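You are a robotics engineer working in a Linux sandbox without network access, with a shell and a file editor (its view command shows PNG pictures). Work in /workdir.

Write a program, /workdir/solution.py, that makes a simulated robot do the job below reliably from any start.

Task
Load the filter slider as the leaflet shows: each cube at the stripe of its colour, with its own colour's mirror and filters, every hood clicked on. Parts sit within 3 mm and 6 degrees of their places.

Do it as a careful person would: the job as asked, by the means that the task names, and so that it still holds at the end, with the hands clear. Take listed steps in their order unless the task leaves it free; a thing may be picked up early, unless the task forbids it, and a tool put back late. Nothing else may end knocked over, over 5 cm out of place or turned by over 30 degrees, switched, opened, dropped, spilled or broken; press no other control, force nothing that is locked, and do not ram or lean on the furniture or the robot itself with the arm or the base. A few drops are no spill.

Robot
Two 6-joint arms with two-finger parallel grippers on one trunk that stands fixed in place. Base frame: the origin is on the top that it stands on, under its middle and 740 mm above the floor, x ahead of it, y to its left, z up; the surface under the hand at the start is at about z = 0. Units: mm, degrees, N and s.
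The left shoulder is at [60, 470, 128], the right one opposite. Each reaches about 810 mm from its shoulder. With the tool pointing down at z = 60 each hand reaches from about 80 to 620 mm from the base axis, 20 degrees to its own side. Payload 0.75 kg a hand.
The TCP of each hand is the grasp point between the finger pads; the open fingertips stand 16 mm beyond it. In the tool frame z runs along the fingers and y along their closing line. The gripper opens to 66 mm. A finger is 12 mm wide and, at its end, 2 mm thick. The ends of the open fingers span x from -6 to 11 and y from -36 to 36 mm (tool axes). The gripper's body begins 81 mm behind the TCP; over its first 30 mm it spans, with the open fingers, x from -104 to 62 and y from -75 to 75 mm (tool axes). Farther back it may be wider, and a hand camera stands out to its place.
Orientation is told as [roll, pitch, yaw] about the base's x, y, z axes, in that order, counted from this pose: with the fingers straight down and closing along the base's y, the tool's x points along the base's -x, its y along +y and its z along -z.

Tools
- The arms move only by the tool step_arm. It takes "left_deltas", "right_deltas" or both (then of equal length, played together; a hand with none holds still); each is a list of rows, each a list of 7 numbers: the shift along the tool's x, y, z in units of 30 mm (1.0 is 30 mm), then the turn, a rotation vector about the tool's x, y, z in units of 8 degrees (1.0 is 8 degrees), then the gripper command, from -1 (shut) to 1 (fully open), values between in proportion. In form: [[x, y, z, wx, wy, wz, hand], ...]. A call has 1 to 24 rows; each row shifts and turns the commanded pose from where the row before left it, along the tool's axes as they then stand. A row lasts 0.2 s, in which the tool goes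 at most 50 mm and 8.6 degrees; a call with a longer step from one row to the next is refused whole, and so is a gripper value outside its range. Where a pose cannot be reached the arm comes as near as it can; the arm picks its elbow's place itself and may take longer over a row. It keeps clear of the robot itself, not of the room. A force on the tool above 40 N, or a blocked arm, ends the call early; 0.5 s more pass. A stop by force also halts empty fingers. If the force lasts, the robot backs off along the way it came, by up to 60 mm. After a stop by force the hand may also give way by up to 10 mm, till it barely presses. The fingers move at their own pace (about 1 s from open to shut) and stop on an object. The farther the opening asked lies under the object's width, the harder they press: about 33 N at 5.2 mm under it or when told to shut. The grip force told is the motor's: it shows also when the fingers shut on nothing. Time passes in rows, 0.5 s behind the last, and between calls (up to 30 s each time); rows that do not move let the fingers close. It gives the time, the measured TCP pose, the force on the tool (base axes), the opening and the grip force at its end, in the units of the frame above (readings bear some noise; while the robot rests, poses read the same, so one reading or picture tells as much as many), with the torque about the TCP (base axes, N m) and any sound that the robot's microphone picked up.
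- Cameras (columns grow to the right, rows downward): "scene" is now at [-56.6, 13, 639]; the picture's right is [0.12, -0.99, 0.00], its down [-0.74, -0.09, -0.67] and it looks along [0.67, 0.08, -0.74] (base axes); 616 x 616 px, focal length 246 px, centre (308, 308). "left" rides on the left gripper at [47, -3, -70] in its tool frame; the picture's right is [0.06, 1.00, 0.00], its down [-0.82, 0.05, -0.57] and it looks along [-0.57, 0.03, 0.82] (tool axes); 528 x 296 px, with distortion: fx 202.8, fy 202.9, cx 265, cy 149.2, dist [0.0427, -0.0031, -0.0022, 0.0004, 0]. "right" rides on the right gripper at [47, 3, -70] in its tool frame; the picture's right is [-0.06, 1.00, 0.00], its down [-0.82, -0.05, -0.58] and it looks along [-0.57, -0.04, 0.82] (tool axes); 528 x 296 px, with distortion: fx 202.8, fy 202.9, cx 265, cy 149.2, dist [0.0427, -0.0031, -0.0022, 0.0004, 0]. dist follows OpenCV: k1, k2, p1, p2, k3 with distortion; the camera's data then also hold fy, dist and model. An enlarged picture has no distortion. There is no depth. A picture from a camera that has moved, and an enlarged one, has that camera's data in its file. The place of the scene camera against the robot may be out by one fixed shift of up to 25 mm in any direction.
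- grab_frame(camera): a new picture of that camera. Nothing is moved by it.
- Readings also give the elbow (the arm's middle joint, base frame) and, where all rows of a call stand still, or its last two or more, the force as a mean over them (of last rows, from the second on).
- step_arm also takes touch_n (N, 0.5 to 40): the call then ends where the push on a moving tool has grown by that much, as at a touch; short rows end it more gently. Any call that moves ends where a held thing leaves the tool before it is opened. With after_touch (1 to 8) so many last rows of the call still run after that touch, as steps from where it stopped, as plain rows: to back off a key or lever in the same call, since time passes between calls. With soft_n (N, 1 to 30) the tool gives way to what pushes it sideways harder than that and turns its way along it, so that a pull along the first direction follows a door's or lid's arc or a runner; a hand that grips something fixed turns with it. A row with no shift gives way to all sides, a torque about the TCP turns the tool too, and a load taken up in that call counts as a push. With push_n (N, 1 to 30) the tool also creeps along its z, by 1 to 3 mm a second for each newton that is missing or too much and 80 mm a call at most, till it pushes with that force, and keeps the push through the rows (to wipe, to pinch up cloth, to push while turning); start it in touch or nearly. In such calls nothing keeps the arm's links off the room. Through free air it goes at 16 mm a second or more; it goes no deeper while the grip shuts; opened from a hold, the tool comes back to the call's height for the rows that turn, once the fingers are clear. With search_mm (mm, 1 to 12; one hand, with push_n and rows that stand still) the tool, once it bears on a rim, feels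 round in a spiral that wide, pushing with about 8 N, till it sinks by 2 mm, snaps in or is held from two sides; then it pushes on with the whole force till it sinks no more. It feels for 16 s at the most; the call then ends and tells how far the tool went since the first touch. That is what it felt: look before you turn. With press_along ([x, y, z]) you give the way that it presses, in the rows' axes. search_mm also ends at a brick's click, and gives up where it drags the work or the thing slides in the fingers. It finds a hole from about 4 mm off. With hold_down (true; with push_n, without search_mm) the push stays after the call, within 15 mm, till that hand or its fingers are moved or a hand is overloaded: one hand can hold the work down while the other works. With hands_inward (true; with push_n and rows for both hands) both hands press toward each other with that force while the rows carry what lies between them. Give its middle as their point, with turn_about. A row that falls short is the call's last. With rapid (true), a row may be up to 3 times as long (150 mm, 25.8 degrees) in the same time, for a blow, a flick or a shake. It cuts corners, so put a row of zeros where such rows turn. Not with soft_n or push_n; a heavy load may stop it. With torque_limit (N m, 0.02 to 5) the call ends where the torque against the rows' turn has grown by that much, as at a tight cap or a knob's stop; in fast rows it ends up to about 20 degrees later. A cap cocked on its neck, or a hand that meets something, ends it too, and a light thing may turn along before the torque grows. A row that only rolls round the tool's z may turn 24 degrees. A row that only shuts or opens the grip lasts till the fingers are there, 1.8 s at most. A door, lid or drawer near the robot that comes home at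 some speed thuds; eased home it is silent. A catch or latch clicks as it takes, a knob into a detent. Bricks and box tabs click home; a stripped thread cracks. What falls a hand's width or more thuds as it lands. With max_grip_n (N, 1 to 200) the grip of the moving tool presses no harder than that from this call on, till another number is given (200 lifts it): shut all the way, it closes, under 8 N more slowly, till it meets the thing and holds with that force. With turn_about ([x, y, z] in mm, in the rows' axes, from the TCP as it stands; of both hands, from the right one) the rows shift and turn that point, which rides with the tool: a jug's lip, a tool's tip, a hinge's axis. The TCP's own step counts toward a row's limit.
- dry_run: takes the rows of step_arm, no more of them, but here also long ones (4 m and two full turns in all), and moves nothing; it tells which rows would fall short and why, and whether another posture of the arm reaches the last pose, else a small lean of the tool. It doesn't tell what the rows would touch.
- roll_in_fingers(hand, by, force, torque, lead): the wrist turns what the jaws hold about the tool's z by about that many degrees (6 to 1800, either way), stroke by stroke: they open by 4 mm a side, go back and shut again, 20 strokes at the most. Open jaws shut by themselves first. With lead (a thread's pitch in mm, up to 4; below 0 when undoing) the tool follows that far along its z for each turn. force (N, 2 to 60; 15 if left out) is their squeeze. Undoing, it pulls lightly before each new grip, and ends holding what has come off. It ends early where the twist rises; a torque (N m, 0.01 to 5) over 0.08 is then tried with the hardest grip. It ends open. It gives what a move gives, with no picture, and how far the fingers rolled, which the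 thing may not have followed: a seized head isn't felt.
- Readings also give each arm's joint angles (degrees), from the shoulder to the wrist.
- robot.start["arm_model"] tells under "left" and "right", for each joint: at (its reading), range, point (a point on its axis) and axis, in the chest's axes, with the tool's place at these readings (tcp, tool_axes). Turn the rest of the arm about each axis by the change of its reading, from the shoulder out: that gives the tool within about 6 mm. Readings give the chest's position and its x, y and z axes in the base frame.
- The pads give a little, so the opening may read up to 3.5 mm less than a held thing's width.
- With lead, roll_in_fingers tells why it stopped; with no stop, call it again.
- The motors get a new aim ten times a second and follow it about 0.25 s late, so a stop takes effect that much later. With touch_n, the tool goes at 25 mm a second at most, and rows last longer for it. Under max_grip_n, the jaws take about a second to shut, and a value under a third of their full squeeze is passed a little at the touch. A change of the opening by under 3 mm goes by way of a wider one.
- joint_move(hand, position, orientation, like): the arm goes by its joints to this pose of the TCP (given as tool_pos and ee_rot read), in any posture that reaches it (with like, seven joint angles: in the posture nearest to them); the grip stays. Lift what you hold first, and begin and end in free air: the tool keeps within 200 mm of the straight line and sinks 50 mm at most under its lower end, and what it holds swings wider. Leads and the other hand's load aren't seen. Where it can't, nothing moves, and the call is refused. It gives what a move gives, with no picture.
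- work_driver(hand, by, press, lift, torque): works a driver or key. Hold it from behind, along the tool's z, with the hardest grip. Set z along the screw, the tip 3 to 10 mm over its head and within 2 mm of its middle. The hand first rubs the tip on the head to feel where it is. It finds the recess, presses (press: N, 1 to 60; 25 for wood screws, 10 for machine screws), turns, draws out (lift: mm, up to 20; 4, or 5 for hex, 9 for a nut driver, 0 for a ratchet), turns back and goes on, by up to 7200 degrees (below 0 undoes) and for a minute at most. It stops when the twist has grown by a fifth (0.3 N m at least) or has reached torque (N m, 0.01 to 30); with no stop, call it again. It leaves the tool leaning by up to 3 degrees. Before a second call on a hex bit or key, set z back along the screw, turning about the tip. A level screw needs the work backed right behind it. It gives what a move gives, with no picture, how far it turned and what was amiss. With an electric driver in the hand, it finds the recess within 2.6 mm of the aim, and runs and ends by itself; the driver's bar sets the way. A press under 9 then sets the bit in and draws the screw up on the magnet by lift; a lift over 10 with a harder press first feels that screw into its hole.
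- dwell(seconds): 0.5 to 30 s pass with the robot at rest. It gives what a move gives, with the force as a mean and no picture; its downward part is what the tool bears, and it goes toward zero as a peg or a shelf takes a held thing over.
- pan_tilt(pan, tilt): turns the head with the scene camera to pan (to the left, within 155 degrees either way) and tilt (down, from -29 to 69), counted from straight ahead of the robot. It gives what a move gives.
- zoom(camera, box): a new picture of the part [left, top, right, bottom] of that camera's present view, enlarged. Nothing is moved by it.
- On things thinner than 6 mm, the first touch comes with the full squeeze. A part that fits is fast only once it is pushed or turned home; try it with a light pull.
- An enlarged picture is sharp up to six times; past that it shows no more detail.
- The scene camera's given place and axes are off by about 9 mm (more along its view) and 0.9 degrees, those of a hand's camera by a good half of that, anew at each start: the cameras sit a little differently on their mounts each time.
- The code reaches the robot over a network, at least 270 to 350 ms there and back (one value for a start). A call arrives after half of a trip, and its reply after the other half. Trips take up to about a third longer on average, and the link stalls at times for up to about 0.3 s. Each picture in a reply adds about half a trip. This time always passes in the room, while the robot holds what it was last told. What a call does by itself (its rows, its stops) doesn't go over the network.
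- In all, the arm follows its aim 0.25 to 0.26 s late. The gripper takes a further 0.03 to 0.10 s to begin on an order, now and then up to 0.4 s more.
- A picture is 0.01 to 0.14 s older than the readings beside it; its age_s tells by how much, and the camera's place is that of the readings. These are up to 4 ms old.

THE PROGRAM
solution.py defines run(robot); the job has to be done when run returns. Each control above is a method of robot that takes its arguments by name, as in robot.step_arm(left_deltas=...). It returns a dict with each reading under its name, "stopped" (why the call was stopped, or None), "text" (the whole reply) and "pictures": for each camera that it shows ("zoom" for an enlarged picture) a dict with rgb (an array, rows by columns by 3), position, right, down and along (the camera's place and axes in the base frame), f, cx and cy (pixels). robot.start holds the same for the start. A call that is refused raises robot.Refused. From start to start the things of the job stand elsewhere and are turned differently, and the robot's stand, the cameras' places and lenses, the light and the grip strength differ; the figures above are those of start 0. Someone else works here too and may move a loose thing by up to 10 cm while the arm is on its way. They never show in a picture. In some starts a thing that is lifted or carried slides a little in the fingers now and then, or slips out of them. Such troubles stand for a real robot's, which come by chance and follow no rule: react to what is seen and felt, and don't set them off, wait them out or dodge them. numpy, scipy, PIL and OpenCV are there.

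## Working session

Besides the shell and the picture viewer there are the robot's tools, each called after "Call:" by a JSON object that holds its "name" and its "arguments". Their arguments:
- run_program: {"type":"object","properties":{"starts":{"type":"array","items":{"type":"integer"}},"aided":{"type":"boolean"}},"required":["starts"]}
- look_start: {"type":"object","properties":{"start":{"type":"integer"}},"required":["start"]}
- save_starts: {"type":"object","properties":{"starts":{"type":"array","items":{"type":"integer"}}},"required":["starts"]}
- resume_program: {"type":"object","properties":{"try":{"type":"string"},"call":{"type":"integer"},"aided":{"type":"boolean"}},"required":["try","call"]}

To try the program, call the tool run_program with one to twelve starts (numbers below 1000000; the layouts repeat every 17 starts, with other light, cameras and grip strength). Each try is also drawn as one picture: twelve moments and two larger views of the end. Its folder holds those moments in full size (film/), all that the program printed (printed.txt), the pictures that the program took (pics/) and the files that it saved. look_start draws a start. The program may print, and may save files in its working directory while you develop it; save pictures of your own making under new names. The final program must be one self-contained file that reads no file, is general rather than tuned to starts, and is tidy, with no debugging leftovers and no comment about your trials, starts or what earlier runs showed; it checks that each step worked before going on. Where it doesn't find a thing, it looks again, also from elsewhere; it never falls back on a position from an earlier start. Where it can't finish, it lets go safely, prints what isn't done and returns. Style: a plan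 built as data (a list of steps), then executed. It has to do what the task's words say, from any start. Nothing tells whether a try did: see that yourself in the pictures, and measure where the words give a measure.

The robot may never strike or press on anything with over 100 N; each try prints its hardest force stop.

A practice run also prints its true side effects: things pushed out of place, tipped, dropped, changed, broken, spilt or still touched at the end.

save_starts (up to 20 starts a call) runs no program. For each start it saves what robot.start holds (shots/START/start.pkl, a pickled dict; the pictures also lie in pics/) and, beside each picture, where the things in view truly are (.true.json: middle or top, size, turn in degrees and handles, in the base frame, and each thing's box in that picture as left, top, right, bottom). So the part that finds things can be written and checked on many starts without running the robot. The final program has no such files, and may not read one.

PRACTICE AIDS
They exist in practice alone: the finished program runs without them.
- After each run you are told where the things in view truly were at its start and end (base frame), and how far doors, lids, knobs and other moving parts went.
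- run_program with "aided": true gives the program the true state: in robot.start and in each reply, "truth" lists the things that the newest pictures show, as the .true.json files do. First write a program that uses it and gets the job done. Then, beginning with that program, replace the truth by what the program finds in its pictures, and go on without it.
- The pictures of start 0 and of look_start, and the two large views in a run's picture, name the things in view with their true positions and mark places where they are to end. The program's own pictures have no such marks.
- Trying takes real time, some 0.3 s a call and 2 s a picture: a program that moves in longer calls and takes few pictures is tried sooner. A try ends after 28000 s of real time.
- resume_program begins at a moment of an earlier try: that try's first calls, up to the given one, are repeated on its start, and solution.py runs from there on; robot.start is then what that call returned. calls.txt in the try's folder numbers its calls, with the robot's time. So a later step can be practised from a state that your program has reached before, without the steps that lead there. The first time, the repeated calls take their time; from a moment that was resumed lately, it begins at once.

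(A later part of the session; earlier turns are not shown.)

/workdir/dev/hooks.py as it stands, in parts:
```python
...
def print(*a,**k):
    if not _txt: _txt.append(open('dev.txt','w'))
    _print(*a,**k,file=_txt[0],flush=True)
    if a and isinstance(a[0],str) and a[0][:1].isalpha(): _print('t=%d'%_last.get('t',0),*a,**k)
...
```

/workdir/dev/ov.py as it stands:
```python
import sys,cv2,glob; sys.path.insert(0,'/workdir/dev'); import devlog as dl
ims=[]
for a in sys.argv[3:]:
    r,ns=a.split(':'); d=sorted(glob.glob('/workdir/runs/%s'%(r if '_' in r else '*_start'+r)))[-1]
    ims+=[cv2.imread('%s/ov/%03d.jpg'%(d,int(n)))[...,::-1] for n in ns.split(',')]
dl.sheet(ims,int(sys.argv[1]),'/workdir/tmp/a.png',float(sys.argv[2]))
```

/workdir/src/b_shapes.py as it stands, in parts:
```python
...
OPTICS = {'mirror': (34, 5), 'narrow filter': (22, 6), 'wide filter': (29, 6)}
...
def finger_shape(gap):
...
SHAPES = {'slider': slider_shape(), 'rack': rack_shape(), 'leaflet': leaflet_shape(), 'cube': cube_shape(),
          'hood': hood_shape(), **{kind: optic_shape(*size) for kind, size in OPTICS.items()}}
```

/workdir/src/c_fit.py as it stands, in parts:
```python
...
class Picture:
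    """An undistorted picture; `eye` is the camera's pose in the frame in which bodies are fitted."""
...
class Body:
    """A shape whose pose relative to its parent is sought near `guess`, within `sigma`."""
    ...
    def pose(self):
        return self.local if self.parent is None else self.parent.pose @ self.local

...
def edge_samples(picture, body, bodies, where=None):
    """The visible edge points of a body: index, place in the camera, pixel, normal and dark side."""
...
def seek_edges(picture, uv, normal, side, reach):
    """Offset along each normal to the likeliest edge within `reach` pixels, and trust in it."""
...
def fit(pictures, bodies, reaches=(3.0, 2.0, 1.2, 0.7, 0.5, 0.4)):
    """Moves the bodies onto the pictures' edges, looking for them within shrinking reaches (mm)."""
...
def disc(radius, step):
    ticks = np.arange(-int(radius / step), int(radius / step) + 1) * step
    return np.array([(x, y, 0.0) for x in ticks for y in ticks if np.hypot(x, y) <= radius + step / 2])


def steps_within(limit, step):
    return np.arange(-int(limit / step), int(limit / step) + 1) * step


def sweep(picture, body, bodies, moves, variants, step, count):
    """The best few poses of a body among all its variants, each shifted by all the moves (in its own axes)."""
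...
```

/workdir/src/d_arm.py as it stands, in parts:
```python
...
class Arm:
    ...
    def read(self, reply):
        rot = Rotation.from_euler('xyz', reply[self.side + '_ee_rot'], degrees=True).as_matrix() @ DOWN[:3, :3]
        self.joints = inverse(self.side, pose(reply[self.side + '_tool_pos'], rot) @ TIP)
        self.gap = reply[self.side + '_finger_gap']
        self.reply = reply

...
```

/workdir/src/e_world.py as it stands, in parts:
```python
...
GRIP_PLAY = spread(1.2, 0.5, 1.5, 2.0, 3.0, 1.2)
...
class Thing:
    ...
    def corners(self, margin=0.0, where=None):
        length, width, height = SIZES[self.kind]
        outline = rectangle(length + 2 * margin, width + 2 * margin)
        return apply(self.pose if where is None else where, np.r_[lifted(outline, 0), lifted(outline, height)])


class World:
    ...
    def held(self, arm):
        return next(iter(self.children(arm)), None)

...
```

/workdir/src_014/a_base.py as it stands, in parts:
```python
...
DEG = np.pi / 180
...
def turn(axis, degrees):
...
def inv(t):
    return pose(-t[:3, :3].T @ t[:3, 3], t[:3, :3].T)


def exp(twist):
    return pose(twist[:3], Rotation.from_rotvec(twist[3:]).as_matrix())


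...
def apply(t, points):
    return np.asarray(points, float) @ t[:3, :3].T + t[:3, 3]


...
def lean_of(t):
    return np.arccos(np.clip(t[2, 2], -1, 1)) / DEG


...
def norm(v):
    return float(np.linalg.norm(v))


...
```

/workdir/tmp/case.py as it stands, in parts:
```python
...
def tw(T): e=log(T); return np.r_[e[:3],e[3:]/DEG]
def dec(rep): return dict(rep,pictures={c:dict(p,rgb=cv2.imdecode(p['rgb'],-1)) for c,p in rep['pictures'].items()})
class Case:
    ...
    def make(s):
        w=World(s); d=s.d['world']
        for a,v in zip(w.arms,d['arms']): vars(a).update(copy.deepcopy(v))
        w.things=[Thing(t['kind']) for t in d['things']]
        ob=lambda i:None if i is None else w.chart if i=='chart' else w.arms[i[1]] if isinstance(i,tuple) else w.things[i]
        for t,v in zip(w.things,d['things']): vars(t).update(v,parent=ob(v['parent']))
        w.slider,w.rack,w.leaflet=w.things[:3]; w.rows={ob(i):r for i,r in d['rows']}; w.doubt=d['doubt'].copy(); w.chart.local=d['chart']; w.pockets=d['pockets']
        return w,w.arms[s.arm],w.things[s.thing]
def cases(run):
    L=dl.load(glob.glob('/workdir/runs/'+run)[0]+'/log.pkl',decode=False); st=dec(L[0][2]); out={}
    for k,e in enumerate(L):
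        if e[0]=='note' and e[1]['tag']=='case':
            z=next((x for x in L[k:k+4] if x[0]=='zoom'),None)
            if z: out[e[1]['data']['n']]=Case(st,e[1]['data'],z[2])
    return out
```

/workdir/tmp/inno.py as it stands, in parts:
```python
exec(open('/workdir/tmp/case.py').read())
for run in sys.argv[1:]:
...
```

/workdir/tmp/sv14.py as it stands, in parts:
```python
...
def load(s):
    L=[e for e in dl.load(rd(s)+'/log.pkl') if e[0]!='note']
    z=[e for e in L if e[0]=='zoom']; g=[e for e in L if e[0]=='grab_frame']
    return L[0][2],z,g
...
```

View /workdir/tmp/a.png

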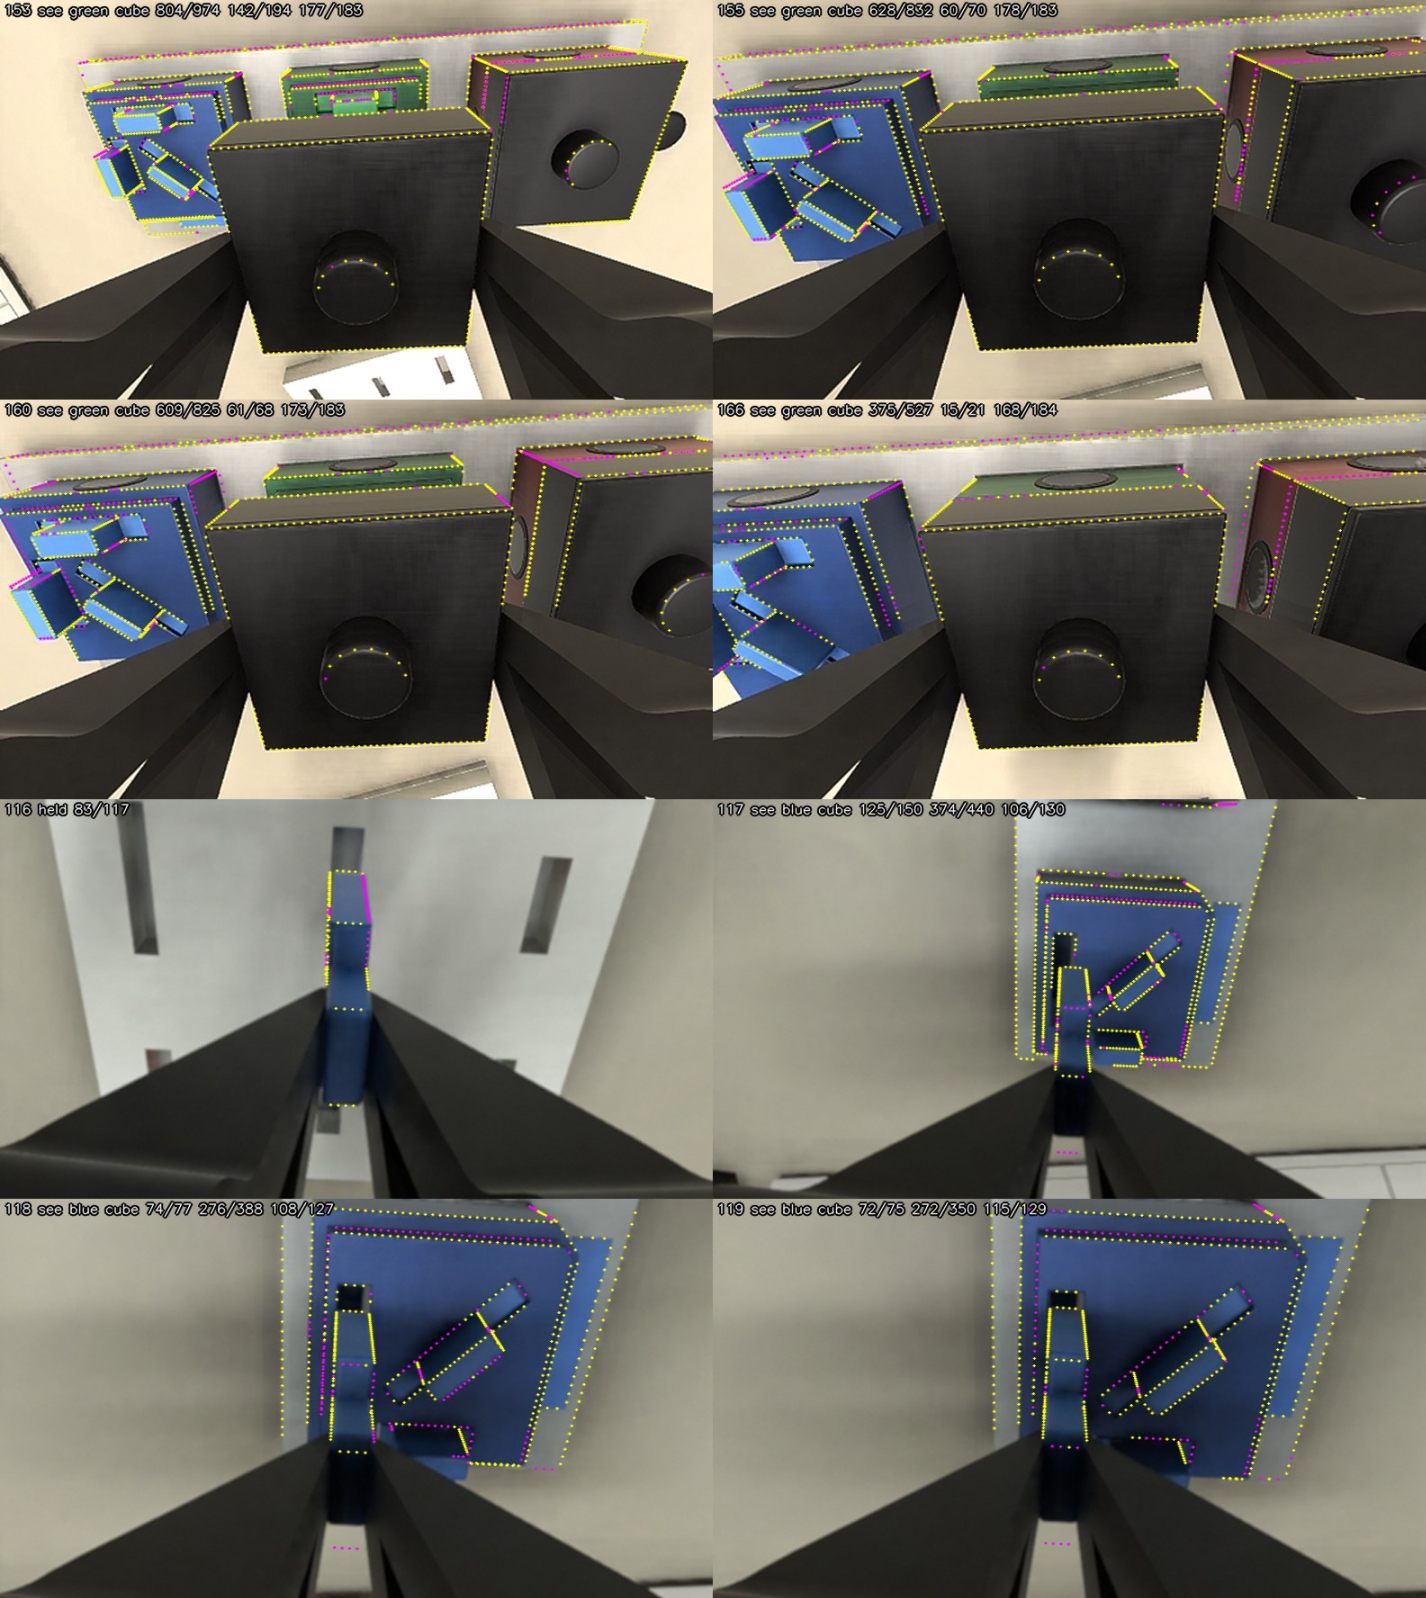

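```bash
cd /workdir && cat > tmp/held.py <<'E'
exec(open('/workdir/tmp/case.py').read())
import os
W=float(sys.argv[1]); NC=int(sys.argv[2])
for k in OPTICS: SHAPES[k].weights=SHAPES[k].weights*(1+(W-1)*np.abs(SHAPES[k].tangents[:,1]))
if not os.path.exists('tmp/heldcases.pkl'):
    out=[]
    for s in (200,201,202,203,205,206):
        for n,c in cases('015_start%d'%s).items():
            w,arm,t=c.make(); h=w.held(arm)
            if h and h.kind in OPTICS and t.kind=='cube' and (len(c.args)<2 or n%4==0):
                out.append((s,n,h.kind,h.local,arm.pose,arm.pose@arm.mount,arm.gap,c.z,len(c.args)<2))
    pickle.dump(out,open('tmp/heldcases.pkl','wb'))
H=pickle.load(open('tmp/heldcases.pkl','rb'))
def soft(pic,body,bodies):
    index,local,uv,normal,side=edge_samples(pic,body,bodies)
    if not len(index): return 0,0
    per=pic.f/np.median(local[:,2]); off,tr=seek_edges(pic,uv,normal,side,0.4*per); w=body.shape.weights[index]
    return (w*tr*np.exp(-.5*(off/max(1.0,.22*per))**2)).sum(),w.sum()
def options(pic,kind,local,tip,gap):
    fingers=Body(finger_shape(gap),tip,matched=False,margin=1.5)
    body=Body(SHAPES[kind],tip@local,GRIP_PLAY); fit([pic],[body,fingers],(2.5,1.5,1.0,0.6)); out=[body]
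    moves=apply(turn('x',90),disc(14,1.5))@local[:3,:3]; swings=[inv(local)@turn('y',a)@local for a in steps_within(24,4)]
    b0=Body(SHAPES[kind],tip@local,GRIP_PLAY)
    for m in sweep(pic,b0,[b0,fingers],moves,swings,1.5,NC):
        b=Body(SHAPES[kind],tip@local@m,GRIP_PLAY*(1.5,1,1.5,1,1,1)); fit([pic],[b,fingers],(2.25,1.5,.9,.6,.6,.4)); out.append(b)
    return [(inv(tip)@b.pose,b.found,b.seen,*soft(pic,b,[b,fingers])) for b in out]
rng=np.random.default_rng(0); res=[]; t0=time.time()
for s,n,kind,local,tip,eye,gap,z,first in H:
    pic=Picture(dec(z)['pictures']['zoom'],eye)
    if s==205 and 117<=n<=139: prior=local; local=None
    else:
        prior=exp(np.array([rng.uniform(-5,5),0,-rng.uniform(1,9),0,rng.uniform(-8,8)*DEG,0]))@local
    res.append((s,n,first,gap,local,options(pic,kind,local,tip,gap) if local is not None else None,prior,options(pic,kind,prior,tip,gap)))
pickle.dump(res,open('tmp/heldres_%g_%d.pkl'%(W,NC),'wb')); print(len(res),time.time()-t0)
E
python tmp/held.py 1 5 && (python tmp/held.py 3 5 & python tmp/held.py 5 5; wait)
cat > tmp/held2.py <<'E'
exec(open('/workdir/tmp/case.py').read())
for f in sys.argv[1:]:
  R=pickle.load(open(f,'rb'))
  for name,sc in (('found',lambda o:o[1]-.3*o[2]),('found.5',lambda o:o[1]-.5*o[2]),('soft',lambda o:o[3]-.2*o[4]),('soft.3',lambda o:o[3]-.3*o[4])):
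    for bias in (0,.04,.08,.15):
        def pick(op): 
            b=max(op[1:],key=sc); return b if sc(b)>sc(op[0])+bias*op[0][2] else op[0]
        bad=lambda a,b:np.abs(tw(inv(a)@b)/(1.6,1.2,2.5,4,4,4)).max()>1
        fs=[(r[0],r[1]) for r in R if r[4] is not None and bad(r[5][0][0],pick(r[5])[0])]
        ms=[(r[0],r[1]) for r in R if r[4] is not None and bad(r[5][0][0],pick(r[7])[0])]
        real=[round(tw(inv(r[6])@pick(r[7])[0])[2]) for r in R if r[4] is None]
        print(f[-8:],name,bias,'false',len(fs),'missed',len(ms),'of',len(R),real,fs[:4] if bias==.08 else '')
E
python tmp/held2.py tmp/heldres_*_5.pkl
```

```text
113 78.60334968566895
113 83.19073057174683
113 86.92821598052979
_1_5.pkl found 0 false 37 missed 77 of 113 [0, -4, 0, 1, 0, -3] 
_1_5.pkl found 0.04 false 25 missed 77 of 113 [0, -4, 0, 1, 0, -3] 
_1_5.pkl found 0.08 false 12 missed 78 of 113 [0, -4, 0, 1, 0, -3] [(200, 76), (201, 40), (202, 39), (205, 51)]
_1_5.pkl found 0.15 false 4 missed 83 of 113 [0, -4, 0, 1, 0, 0] 
_1_5.pkl found.5 0 false 32 missed 74 of 113 [0, -4, 0, 1, 0, -3] 
_1_5.pkl found.5 0.04 false 16 missed 74 of 113 [0, -4, 0, 1, 0, -3] 
_1_5.pkl found.5 0.08 false 9 missed 75 of 113 [0, -4, 0, 1, 0, -3] [(201, 40), (202, 39), (205, 51), (205, 69)]
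_1_5.pkl found.5 0.15 false 2 missed 82 of 113 [0, 0, 0, 1, 0, 0] 
_1_5.pkl soft 0 false 49 missed 79 of 113 [0, -4, -4, 1, 0, -3] 
_1_5.pkl soft 0.04 false 28 missed 78 of 113 [0, -4, 0, 1, 0, -3] 
_1_5.pkl soft 0.08 false 15 missed 81 of 113 [0, -4, 0, 1, 0, 0] [(200, 49), (200, 76), (201, 40), (201, 46)]
_1_5.pkl soft 0.15 false 4 missed 84 of 113 [0, 0, 0, 0, 0, 0] 
_1_5.pkl soft.3 0 false 49 missed 79 of 113 [0, -4, 0, 1, 0, -3] 
_1_5.pkl soft.3 0.04 false 25 missed 78 of 113 [0, -4, 0, 1, 0, -3] 
_1_5.pkl soft.3 0.08 false 12 missed 81 of 113 [0, -4, 0, 1, 0, 0] [(200, 49), (201, 40), (201, 46), (202, 39)]
_1_5.pkl soft.3 0.15 false 3 missed 84 of 113 [0, 0, 0, 0, 0, 0] 
_3_5.pkl found 0 false 25 missed 56 of 113 [7, -4, 0, -5, -5, -3] 
_3_5.pkl found 0.04 false 13 missed 58 of 113 [7, -4, 0, -5, 0, -3] 
_3_5.pkl found 0.08 false 9 missed 61 of 113 [7, -4, 0, -5, 0, -3] [(201, 40), (201, 121), (202, 100), (202, 136)]
_3_5.pkl found 0.15 false 5 missed 68 of 113 [0, -4, 0, 0, 0, 0] 
_3_5.pkl found.5 0 false 19 missed 51 of 113 [7, -4, 0, -5, -5, -3] 
_3_5.pkl found.5 0.04 false 12 missed 53 of 113 [7, -4, 0, -5, 0, -3] 
_3_5.pkl found.5 0.08 false 8 missed 57 of 113 [7, -4, 0, -5, 0, -3] [(201, 40), (201, 121), (202, 100), (202, 136)]
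_3_5.pkl found.5 0.15 false 4 missed 64 of 113 [0, -4, 0, 0, 0, 0] 
_3_5.pkl soft 0 false 39 missed 57 of 113 [7, -4, 0, -5, -5, -3] 
_3_5.pkl soft 0.04 false 18 missed 58 of 113 [7, -4, 0, -5, -5, -3] 
_3_5.pkl soft 0.08 false 10 missed 62 of 113 [0, -4, 0, -5, 0, -3] [(200, 49), (201, 37), (201, 40), (201, 46)]
_3_5.pkl soft 0.15 false 4 missed 69 of 113 [0, 0, 0, 0, 0, 0] 
_3_5.pkl soft.3 0 false 34 missed 54 of 113 [7, -4, 0, -5, -5, -3] 
_3_5.pkl soft.3 0.04 false 16 missed 54 of 113 [7, -4, 0, -5, -5, -3] 
_3_5.pkl soft.3 0.08 false 7 missed 60 of 113 [0, -4, 0, -5, 0, -3] [(200, 49), (201, 40), (202, 136), (205, 69)]
_3_5.pkl soft.3 0.15 false 2 missed 69 of 113 [0, 0, 0, 0, 0, 0] 
_5_5.pkl found 0 false 21 missed 45 of 113 [7, -8, -5, -5, -7, -6] 
_5_5.pkl found 0.04 false 14 missed 47 of 113 [7, -8, -5, -5, -7, -6] 
_5_5.pkl found 0.08 false 10 missed 50 of 113 [7, -8, 0, -5, 0, 1] [(201, 37), (201, 40), (201, 121), (202, 56)]
_5_5.pkl found 0.15 false 5 missed 58 of 113 [7, 0, 0, -5, 0, 1] 
_5_5.pkl found.5 0 false 18 missed 43 of 113 [7, -8, -5, -5, -7, -6] 
_5_5.pkl found.5 0.04 false 13 missed 43 of 113 [7, -8, -5, -5, -7, -6] 
_5_5.pkl found.5 0.08 false 9 missed 48 of 113 [7, -8, 0, -5, 0, 1] [(201, 37), (201, 40), (201, 121), (202, 56)]
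_5_5.pkl found.5 0.15 false 4 missed 56 of 113 [7, 0, 0, -5, 0, 1] 
_5_5.pkl soft 0 false 28 missed 44 of 113 [7, -8, -5, -5, -6, -6] 
_5_5.pkl soft 0.04 false 15 missed 46 of 113 [7, -8, -5, -5, -6, -6] 
_5_5.pkl soft 0.08 false 7 missed 48 of 113 [7, -8, 0, -5, -6, 1] [(200, 49), (201, 37), (201, 40), (202, 100)]
_5_5.pkl soft 0.15 false 4 missed 59 of 113 [0, 0, 0, -5, 0, 1] 
_5_5.pkl soft.3 0 false 25 missed 43 of 113 [7, -8, -5, -5, -6, -6] 
_5_5.pkl soft.3 0.04 false 10 missed 45 of 113 [7, -8, -5, -5, -6, -6] 
_5_5.pkl soft.3 0.08 false 6 missed 48 of 113 [7, -8, 0, -5, -6, 1] [(201, 37), (201, 40), (202, 100), (202, 136)]
_5_5.pkl soft.3 0.15 false 4 missed 59 of 113 [0, 0, 0, -5, 0, 1] 
```

```bash
cd /workdir && cat > tmp/held3.py <<'E'
exec(open('/workdir/tmp/case.py').read())
R=pickle.load(open('tmp/heldres_5_5.pkl','rb'))
sc=lambda o:(o[3]-.3*o[4])/o[4]*100
for r in R[:60]:
    if r[4] is None or not r[2]: continue
    ref=r[5][0]; b=max(r[7],key=sc); near=min(r[7],key=lambda o:norm(tw(inv(ref[0])@o[0])))
    print(r[0],r[1],'gap %.0f'%r[3],'ref %.0f'%sc(ref),'| best %.0f'%sc(b),tw(inv(ref[0])@b[0])[[0,2,4]],'| nearest %.0f'%sc(near),tw(inv(ref[0])@near[0])[[0,2,4]],'| prior',tw(inv(ref[0])@r[6])[[0,2,4]])
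E
python tmp/held3.py; python dev/ov.py 3 0.6 200:36,42,47,53,59,65 201:44,62,80 202:38,48,66 203:33,39,45 206:36,44,55
```

```text
200 40 gap 4 ref 32 | best 32 [-0.02 -0.14 -0.05] | nearest 32 [-0.02 -0.14 -0.05] | prior [-2.95  3.95  7.33]
200 49 gap 4 ref 29 | best 30 [-4.05  9.04 17.42] | nearest 10 [0.85 8.77 6.81] | prior [0.85 8.6  6.31]
200 58 gap 4 ref 28 | best 34 [-8.6  -4.24 26.62] | nearest 34 [-0.57 -2.42  0.95] | prior [-0.78  7.37  8.53]
200 67 gap 5 ref 39 | best 39 [-0.01 -0.07 -0.02] | nearest 39 [-0.01 -0.07 -0.02] | prior [-2.77  8.57 -0.39]
200 76 gap 5 ref 42 | best 35 [-4.22  9.51 17.  ] | nearest -1 [2.16 7.11 2.95] | prior [2.36 6.77 2.24]
200 85 gap 5 ref 39 | best 39 [-0.02 -0.05 -0.02] | nearest 39 [-0.02 -0.05 -0.02] | prior [ 6.03  5.04 -7.72]
200 94 gap 5 ref 37 | best 43 [6.88 1.79 9.46] | nearest 37 [ 0.03 -0.18  0.08] | prior [ 1.39  4.71 -6.11]
200 103 gap 5 ref 38 | best 38 [ 0.02 -0.08  0.02] | nearest 38 [ 0.02 -0.08  0.02] | prior [-3.99  8.99  6.6 ]
200 112 gap 5 ref 34 | best 32 [5.11 8.05 6.42] | nearest 23 [-0.74  3.81 -0.78] | prior [-0.07  3.91 -1.75]
201 37 gap 15 ref 36 | best 34 [0.12 3.41 0.38] | nearest 8 [ 0.78  2.88 -0.09] | prior [ 0.    3.68 -0.03]
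201 46 gap 4 ref 31 | best 33 [-0.02  0.36 -0.12] | nearest 33 [-0.02  0.36 -0.12] | prior [ 7.04  7.32 -6.34]
201 58 gap 4 ref 32 | best 33 [ 0.13 -0.72  0.13] | nearest 33 [ 0.13 -0.72  0.13] | prior [ 4.49  3.73 -7.6 ]
201 67 gap 15 ref 40 | best 15 [-0.27  5.98  0.18] | nearest -6 [0.58 9.12 0.01] | prior [-0.22  8.73  0.11]
201 78 gap 5 ref 44 | best 44 [ 0.02 -0.08  0.02] | nearest 44 [ 0.02 -0.08  0.02] | prior [-3.99  6.68  7.78]
201 87 gap 5 ref 47 | best 47 [-0.04 -0.15 -0.04] | nearest 47 [-0.04 -0.15 -0.04] | prior [ 2.72  5.93 -4.35]
201 99 gap 5 ref 42 | best 42 [ 0.   -0.01  0.02] | nearest 42 [ 0.   -0.01  0.02] | prior [-2.04  7.83 -7.68]
201 111 gap 5 ref 37 | best 38 [4.05 9.82 7.07] | nearest 19 [-1.02  6.33 -4.16] | prior [-0.62  5.39 -4.75]
201 121 gap 5 ref 25 | best 35 [6.13 1.57 9.15] | nearest 33 [ 1.02 -5.93  1.53] | prior [-4.26  4.28  8.28]
202 39 gap 4 ref 37 | best 39 [-7.2   3.35 26.58] | nearest 37 [-0.01 -0.04 -0.01] | prior [-9.57  7.5   8.05]
202 49 gap 4 ref 39 | best 38 [-0.03 -0.18 -0.07] | nearest 38 [-0.03 -0.18 -0.07] | prior [-8.38  8.41  6.94]
202 67 gap 4 ref 36 | best 35 [-0.05 -0.26 -0.13] | nearest 35 [-0.05 -0.26 -0.13] | prior [-1.4   6.74 -0.68]
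202 76 gap 15 ref 37 | best 22 [ 1.16 -6.67 -1.72] | nearest 10 [ 0.08  6.23 -0.36] | prior [ 0.09  5.8  -0.43]
202 88 gap 15 ref 42 | best 12 [ 0.47 -3.56 -1.39] | nearest -6 [ 0.58  7.62 -1.13] | prior [ 0.12  7.86 -0.49]
202 100 gap 5 ref 35 | best 43 [  2.88   9.81 -15.78] | nearest 38 [-0.88 -5.1  -0.09] | prior [ 4.83  4.26 -3.83]
202 112 gap 5 ref 39 | best 38 [-0.03 -0.09 -0.01] | nearest 38 [-0.03 -0.09 -0.01] | prior [ 3.63  3.95 -2.88]
202 121 gap 5 ref 37 | best 37 [-0.1  -0.41 -0.16] | nearest 37 [-0.1  -0.41 -0.16] | prior [ 7.92  3.14 -5.42]
202 131 gap 5 ref 39 | best 39 [-0.03 -0.06 -0.05] | nearest 39 [-0.03 -0.06 -0.05] | prior [ 4.62  8.86 -3.72]
203 37 gap 4 ref 35 | best 36 [0.   0.1  0.04] | nearest 36 [0.   0.1  0.04] | prior [2.69 3.67 3.48]
203 46 gap 4 ref 36 | best 36 [-0.   -0.06 -0.06] | nearest 36 [-0.   -0.06 -0.06] | prior [ 6.81  9.02 -4.6 ]
```

View /workdir/tmp/a.png

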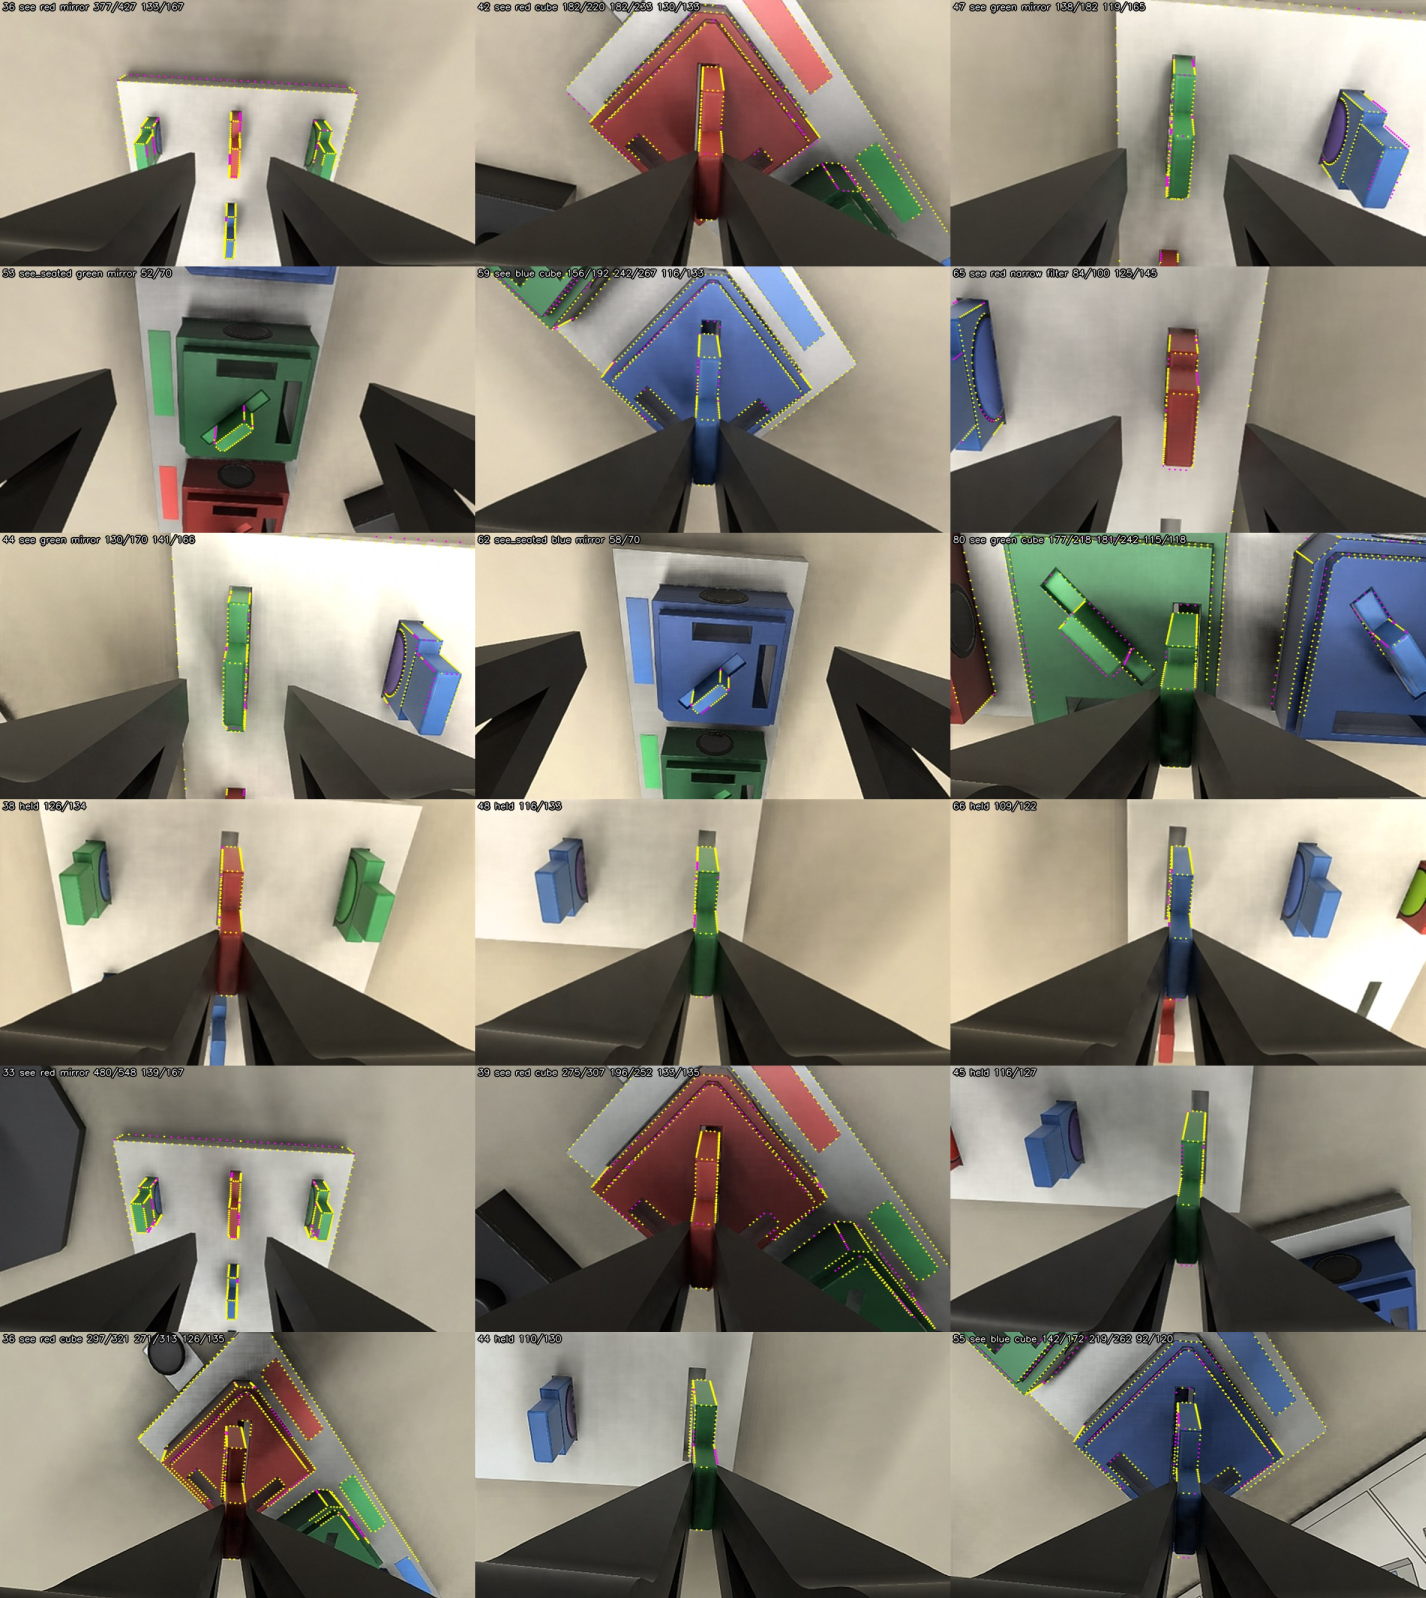

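```bash
cd /workdir && cat > tmp/slides.py <<'E'
exec(open('/workdir/tmp/case.py').read())
NM={'cube':'filter cube','hood':'light hood'}
for run in sys.argv[1:]:
    C=cases(run); last=None; print(run)
    for n,c in C.items():
        w,arm,t=c.make(); h=w.held(arm)
        if not h:
            if c.fn=='see' and len(c.args)>1:
                tr=[u for u in c.z['truth'] if u['name']==NM.get(t.kind,t.kind)]
                u=min(tr,key=lambda u:norm(t.corners().mean(0)-u['centre'])); off=np.array(u['centre'])-t.corners(0,c.args[1]).mean(0)
            last=None; continue
        tr=[u for u in c.z['truth'] if u['name']==NM.get(h.kind,h.kind)]
        if not tr: continue
        u=min(tr,key=lambda u:norm(h.corners().mean(0)-u['centre']))
        d=np.array(u['centre'])-h.corners().mean(0); tilt=lean_of(h.pose)
        if abs(d[2]-off[2])>3.2 or abs(u['tilt']-tilt)>2.6: print('  ',n,h,'w',round(arm.gap),'lean %.0f'%(180-lean_of(arm.pose)),'truth-est',(d-off).round(),'tilt',u['tilt'],'est %.0f'%tilt,'t',round(c.z.get('time',0)))
E
python tmp/slides.py 015_start20{0,1,2,3,5,6}; grep -n -A1 "HELD change" runs/015_start20{0,1,2,3,6}/dev.txt | grep -v '^--' | cut -c15-130
```

```text
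015_start200
   49 green mirror w 4 lean 0 truth-est [ 0. -3.  3.] tilt 0 est 0 t 0
   67 red narrow filter w 5 lean 1 truth-est [1. 0. 3.] tilt 0 est 0 t 0
015_start201
   5 red cube w 55 lean 0 truth-est [-0. -1. -7.] tilt 2 est 0 t 0
   27 blue cube w 56 lean 16 truth-est [-5. -1. -4.] tilt 1 est 0 t 0
   28 blue cube w 56 lean 14 truth-est [-3. -2. -3.] tilt 3 est 0 t 0
   29 blue cube w 56 lean 14 truth-est [-2.  0.  1.] tilt 3 est 0 t 0
   121 blue wide filter w 5 lean 2 truth-est [-1. -2. -5.] tilt 1 est 0 t 0
   122 blue wide filter w 5 lean 1 truth-est [-0. -2. -6.] tilt 1 est 0 t 0
   123 blue wide filter w 5 lean 0 truth-est [ 0. -1. -5.] tilt 1 est 1 t 0
015_start202
   27 blue cube w 56 lean 8 truth-est [-4.  1. -5.] tilt 2 est 0 t 0
   41 red mirror w 4 lean 2 truth-est [-1. -1. -4.] tilt 1 est 1 t 0
   51 green mirror w 4 lean 3 truth-est [ 1. -0. -4.] tilt 1 est 0 t 0
   53 green mirror w 4 lean 3 truth-est [ 1.  0. -4.] tilt 2 est 0 t 0
   54 green mirror w 4 lean 3 truth-est [ 1. -1. -5.] tilt 1 est 1 t 0
   55 green mirror w 4 lean 2 truth-est [ 2. -1. -5.] tilt 1 est 0 t 0
   56 green mirror w 4 lean 3 truth-est [ 2. -1. -5.] tilt 1 est 0 t 0
   58 green mirror w 4 lean 2 truth-est [ 2. -1. -4.] tilt 1 est 1 t 0
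   59 green mirror w 4 lean 4 truth-est [ 2. -1. -5.] tilt 2 est 1 t 0
   60 green mirror w 4 lean 3 truth-est [ 2. -1. -6.] tilt 2 est 1 t 0
   61 green mirror w 4 lean 3 truth-est [ 2. -2. -4.] tilt 2 est 1 t 0
   76 red narrow filter w 15 lean 0 truth-est [-4.  1.  1.] tilt 3 est 0 t 0
   104 blue narrow filter w 5 lean 8 truth-est [-2.  1. -6.] tilt 1 est 1 t 0
   105 blue narrow filter w 5 lean 7 truth-est [-1.  2. -3.] tilt 2 est 1 t 0
   106 blue narrow filter w 5 lean 7 truth-est [-0.  2. -5.] tilt 4 est 1 t 0
   175 hood w 55 lean 16 truth-est [ 4. -1. -3.] tilt 4 est 0 t 0
   177 hood w 55 lean 22 truth-est [-0. -1. -1.] tilt 9 est 0 t 0
   178 hood w 55 lean 26 truth-est [-1. -2.  0.] tilt 12 est 0 t 0
015_start203
   37 red mirror w 4 lean 1 truth-est [2. 2. 3.] tilt 1 est 0 t 0
015_start205
   63 blue mirror w 4 lean 4 truth-est [-0. -1. -3.] tilt 3 est 0 t 0
   72 red narrow filter w 5 lean 1 truth-est [ 0.  2. -4.] tilt 1 est 0 t 0
   100 red wide filter w 5 lean 1 truth-est [ 0. -1. -4.] tilt 1 est 0 t 0
   101 red wide filter w 5 lean 2 truth-est [ 1. -1. -6.] tilt 1 est 0 t 0
   102 red wide filter w 5 lean 3 truth-est [ 1. -1. -6.] tilt 3 est 1 t 0
   117 blue wide filter w 5 lean 0 truth-est [-0.  0. -7.] tilt 1 est 0 t 0
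   118 blue wide filter w 5 lean 0 truth-est [ 1.  0. -7.] tilt 1 est 0 t 0
   119 blue wide filter w 5 lean 1 truth-est [ 1. -0. -7.] tilt 1 est 1 t 0
   120 blue wide filter w 5 lean 2 truth-est [ 1.  1. -7.] tilt 2 est 1 t 0
   121 blue wide filter w 5 lean 2 truth-est [ 2. -0. -7.] tilt 6 est 0 t 0
   122 blue wide filter w 5 lean 2 truth-est [ 3.  0. -7.] tilt 7 est 1 t 0
   123 blue wide filter w 5 lean 2 truth-est [ 2. -0. -6.] tilt 7 est 0 t 0
   124 blue wide filter w 5 lean 3 truth-est [ 3. -0. -4.] tilt 8 est 1 t 0
   125 blue wide filter w 5 lean 4 truth-est [ 3. -0. -3.] tilt 9 est 1 t 0
   126 blue wide filter w 5 lean 3 truth-est [ 2. -0. -3.] tilt 8 est 1 t 0
   127 blue wide filter w 5 lean 4 truth-est [ 2.  0. -3.] tilt 9 est 1 t 0
   128 blue wide filter w 5 lean 3 truth-est [ 4.  0. -5.] tilt 8 est 1 t 0
   129 blue wide filter w 5 lean 1 truth-est [ 3. -0. -4.] tilt 6 est 1 t 0
   130 blue wide filter w 5 lean 2 truth-est [ 3.  0. -4.] tilt 7 est 0 t 0
   131 blue wide filter w 5 lean 2 truth-est [ 2.  0. -4.] tilt 7 est 1 t 0
   132 blue wide filter w 5 lean 1 truth-est [ 2. -0. -4.] tilt 5 est 1 t 0
   133 blue wide filter w 5 lean 2 truth-est [ 2. -1. -5.] tilt 4 est 1 t 0
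   134 blue wide filter w 5 lean 2 truth-est [ 2.  0. -5.] tilt 4 est 2 t 0
   135 blue wide filter w 5 lean 2 truth-est [ 1.  0. -5.] tilt 4 est 1 t 0
   136 blue wide filter w 5 lean 2 truth-est [ 2. -1. -4.] tilt 5 est 1 t 0
   137 blue wide filter w 5 lean 1 truth-est [ 2.  0. -5.] tilt 5 est 0 t 0
   138 blue wide filter w 5 lean 0 truth-est [ 2. -0. -4.] tilt 5 est 0 t 0
   139 blue wide filter w 5 lean 3 truth-est [ 2.  0. -5.] tilt 3 est 2 t 0
   140 blue wide filter w 5 lean 2 truth-est [-1. -3. -7.] tilt 4 est 0 t 0
   172 hood w 55 lean 1 truth-est [-1.  0. -5.] tilt 1 est 0 t 0
015_start206
   36 red mirror w 4 lean 1 truth-est [-9. -1.  3.] tilt 2 est 0 t 0
   65 red narrow filter w 5 lean 1 truth-est [-2. -1.  3.] tilt 1 est 1 t 0
   72 green narrow filter w 5 lean 2 truth-est [-4.  0.  3.] tilt 8 est 0 t 0
   73 green narrow filter w 5 lean 2 truth-est [-3. -0.  3.] tilt 7 est 1 t 0
   74 green narrow filter w 5 lean 2 truth-est [-4. -1.  2.] tilt 6 est 1 t 0
   75 green narrow filter w 5 lean 4 truth-est [-3. -1.  2.] tilt 5 est 1 t 0
   76 green narrow filter w 5 lean 4 truth-est [-3. -2.  2.] tilt 4 est 1 t 0
   87 blue narrow filter w 5 lean 10 truth-est [-2. -0. -4.] tilt 2 est 2 t 0
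   96 red wide filter w 5 lean 2 truth-est [-2.  0. -4.] tilt 1 est 0 t 0
200/dev.txt:30:       HELD change [ 0.15 -0.03 -6.43 -0.18 -0.3  -0.2 ] 322/383 vs 242/382
200/dev.txt-31-       lower miss [-0.85  0.25 -1.7   0.01  0.07  0.5 ] t 146 gap 55.4 F [1.3, 4.9, 1.7]
201/dev.txt:10:       HELD change [-0.1  -0.03 -7.2  -0.1   0.8   0.09] 351/378 vs 131/389
201/dev.txt-11-      5 see slider 280/295 350/378 t 86 gap 55.4 F [-6.7, -12.3, -2.8]
201/dev.txt:61:       HELD change [-1.06 -0.45 -3.19  0.03  1.84  0.2 ] None
201/dev.txt-62-      27 see slider 194/204 283/363 t 218 gap 55.6 F [-9.6, -20.8, -5.5]
201/dev.txt:63:       HELD change [ 0.49 -0.02 -0.75 -0.17 -0.21  0.08] 246/357 vs 223/359
201/dev.txt-64-      28 see slider 84/97 223/360 t 220 gap 55.6 F [-4.1, -10.6, -1.7]
201/dev.txt:109:       HELD change [-0.06 -0.48 -0.58  0.38  0.43 -1.81] None
201/dev.txt-110-      48 see green cube 106/123 187/246 136/136 t 380 gap 3.6 F [-1.3, 2.0, 2.6]
201/dev.txt:163:       HELD change [ 0.02 -0.28  0.08 -0.51 -0.03  0.71] 56/100 vs 105/151
201/dev.txt-164-      72 see red cube 56/58 151/163 88/103 t 520 gap 14.8 F [2.9, -6.5, 2.2]
201/dev.txt:298:       HELD change [ 0.02 -0.14 -2.32 -0.59  0.02  0.24] None
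201/dev.txt-299-      132 see red cube 405/536 96/109 161/185 t 908 gap 55.1 F [3.7, 5.7, -3.4]
202/dev.txt:58:       HELD change [ 0.45 -0.19 -5.59 -0.37 -1.04  0.03] 326/382 vs 252/382
202/dev.txt-59-      27 see slider 157/165 328/382 t 213 gap 55.6 F [2.1, 4.8, 1.6]
202/dev.txt:168:       HELD change [ 0.04 -0.31 -0.67 -0.09 -0.29  0.19] 54/54 vs 80/154
202/dev.txt-169-     held 75 held 54/54 [ 0.08 -0.11 -1.64 -0.18 -0.35  0.19] gap 14.9 offsets [ 0.73 -0.1   0.61 -1
202/dev.txt:171:       HELD change [-0.09 -0.26  1.79 -2.03  0.43 -0.38] None
202/dev.txt-172-      76 see red cube 166/187 222/283 140/157 t 525 gap 14.9 F [-5.5, 15.0, -4.0]
202/dev.txt:232:       HELD change [ 0.16  0.03  1.66 -0.51  1.28  0.03] None
202/dev.txt-233-      103 see blue cube 37/52 199/303 101/103 t 686 gap 5.0 F [-3.3, 2.0, 2.5]
202/dev.txt:235:       HELD change [ 0.51 -0.08  0.02  0.01 -1.72 -0.11] None
202/dev.txt-236-      104 see blue cube 47/49 224/307 101/107 t 694 gap 5.0 F [3.2, -4.1, -3.5]
202/dev.txt:240:       HELD change [ 0.2   0.3  -0.03 -0.33  1.27  0.3 ] 45/50 vs 70/106
202/dev.txt-241-      106 see blue cube 31/38 161/266 63/97 t 708 gap 5.0 F [-1.4, 1.3, 3.0]
202/dev.txt:408:       HELD change [-5.08  0.06 -2.37  0.25 -3.95  0.1 ] 113/119 vs 37/116
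202/dev.txt-409-      175 see blue cube 82/84 0/0 114/119 t 1273 gap 55.1 F [-9.2, -17.1, -4.2]
202/dev.txt:414:       HELD change [ 0.11 -0.   -0.17  0.05 -1.83  0.02] None
202/dev.txt-415-      176 see blue cube 58/62 0/0 120/120 t 1311 gap 55.1 F [-9.0, -15.9, -5.0]
202/dev.txt:420:       HELD change [ 0.58 -0.03 -1.42 -0.07 -4.63  0.09] None
202/dev.txt-421-      177 see blue cube 71/71 0/0 120/127 t 1348 gap 55.1 F [-5.2, -9.5, -1.7]
202/dev.txt:426:       HELD change [ 0.21  0.02 -2.59 -0.18 -3.26  0.09] None
202/dev.txt-427-      178 see blue cube 168/236 0/0 96/120 t 1384 gap 55.1 F [-7.4, -16.1, -3.5]
206/dev.txt:159:       HELD change [ 3.32  0.31 -2.82  1.04 -6.74  0.72] 84/106 vs 71/114
206/dev.txt-160-     held 71 held 84/106 [ 2.96  0.39 -3.12  1.18 -6.54  0.72] gap 4.8 offsets [ 0.36 -0.19  0.12 -0
```

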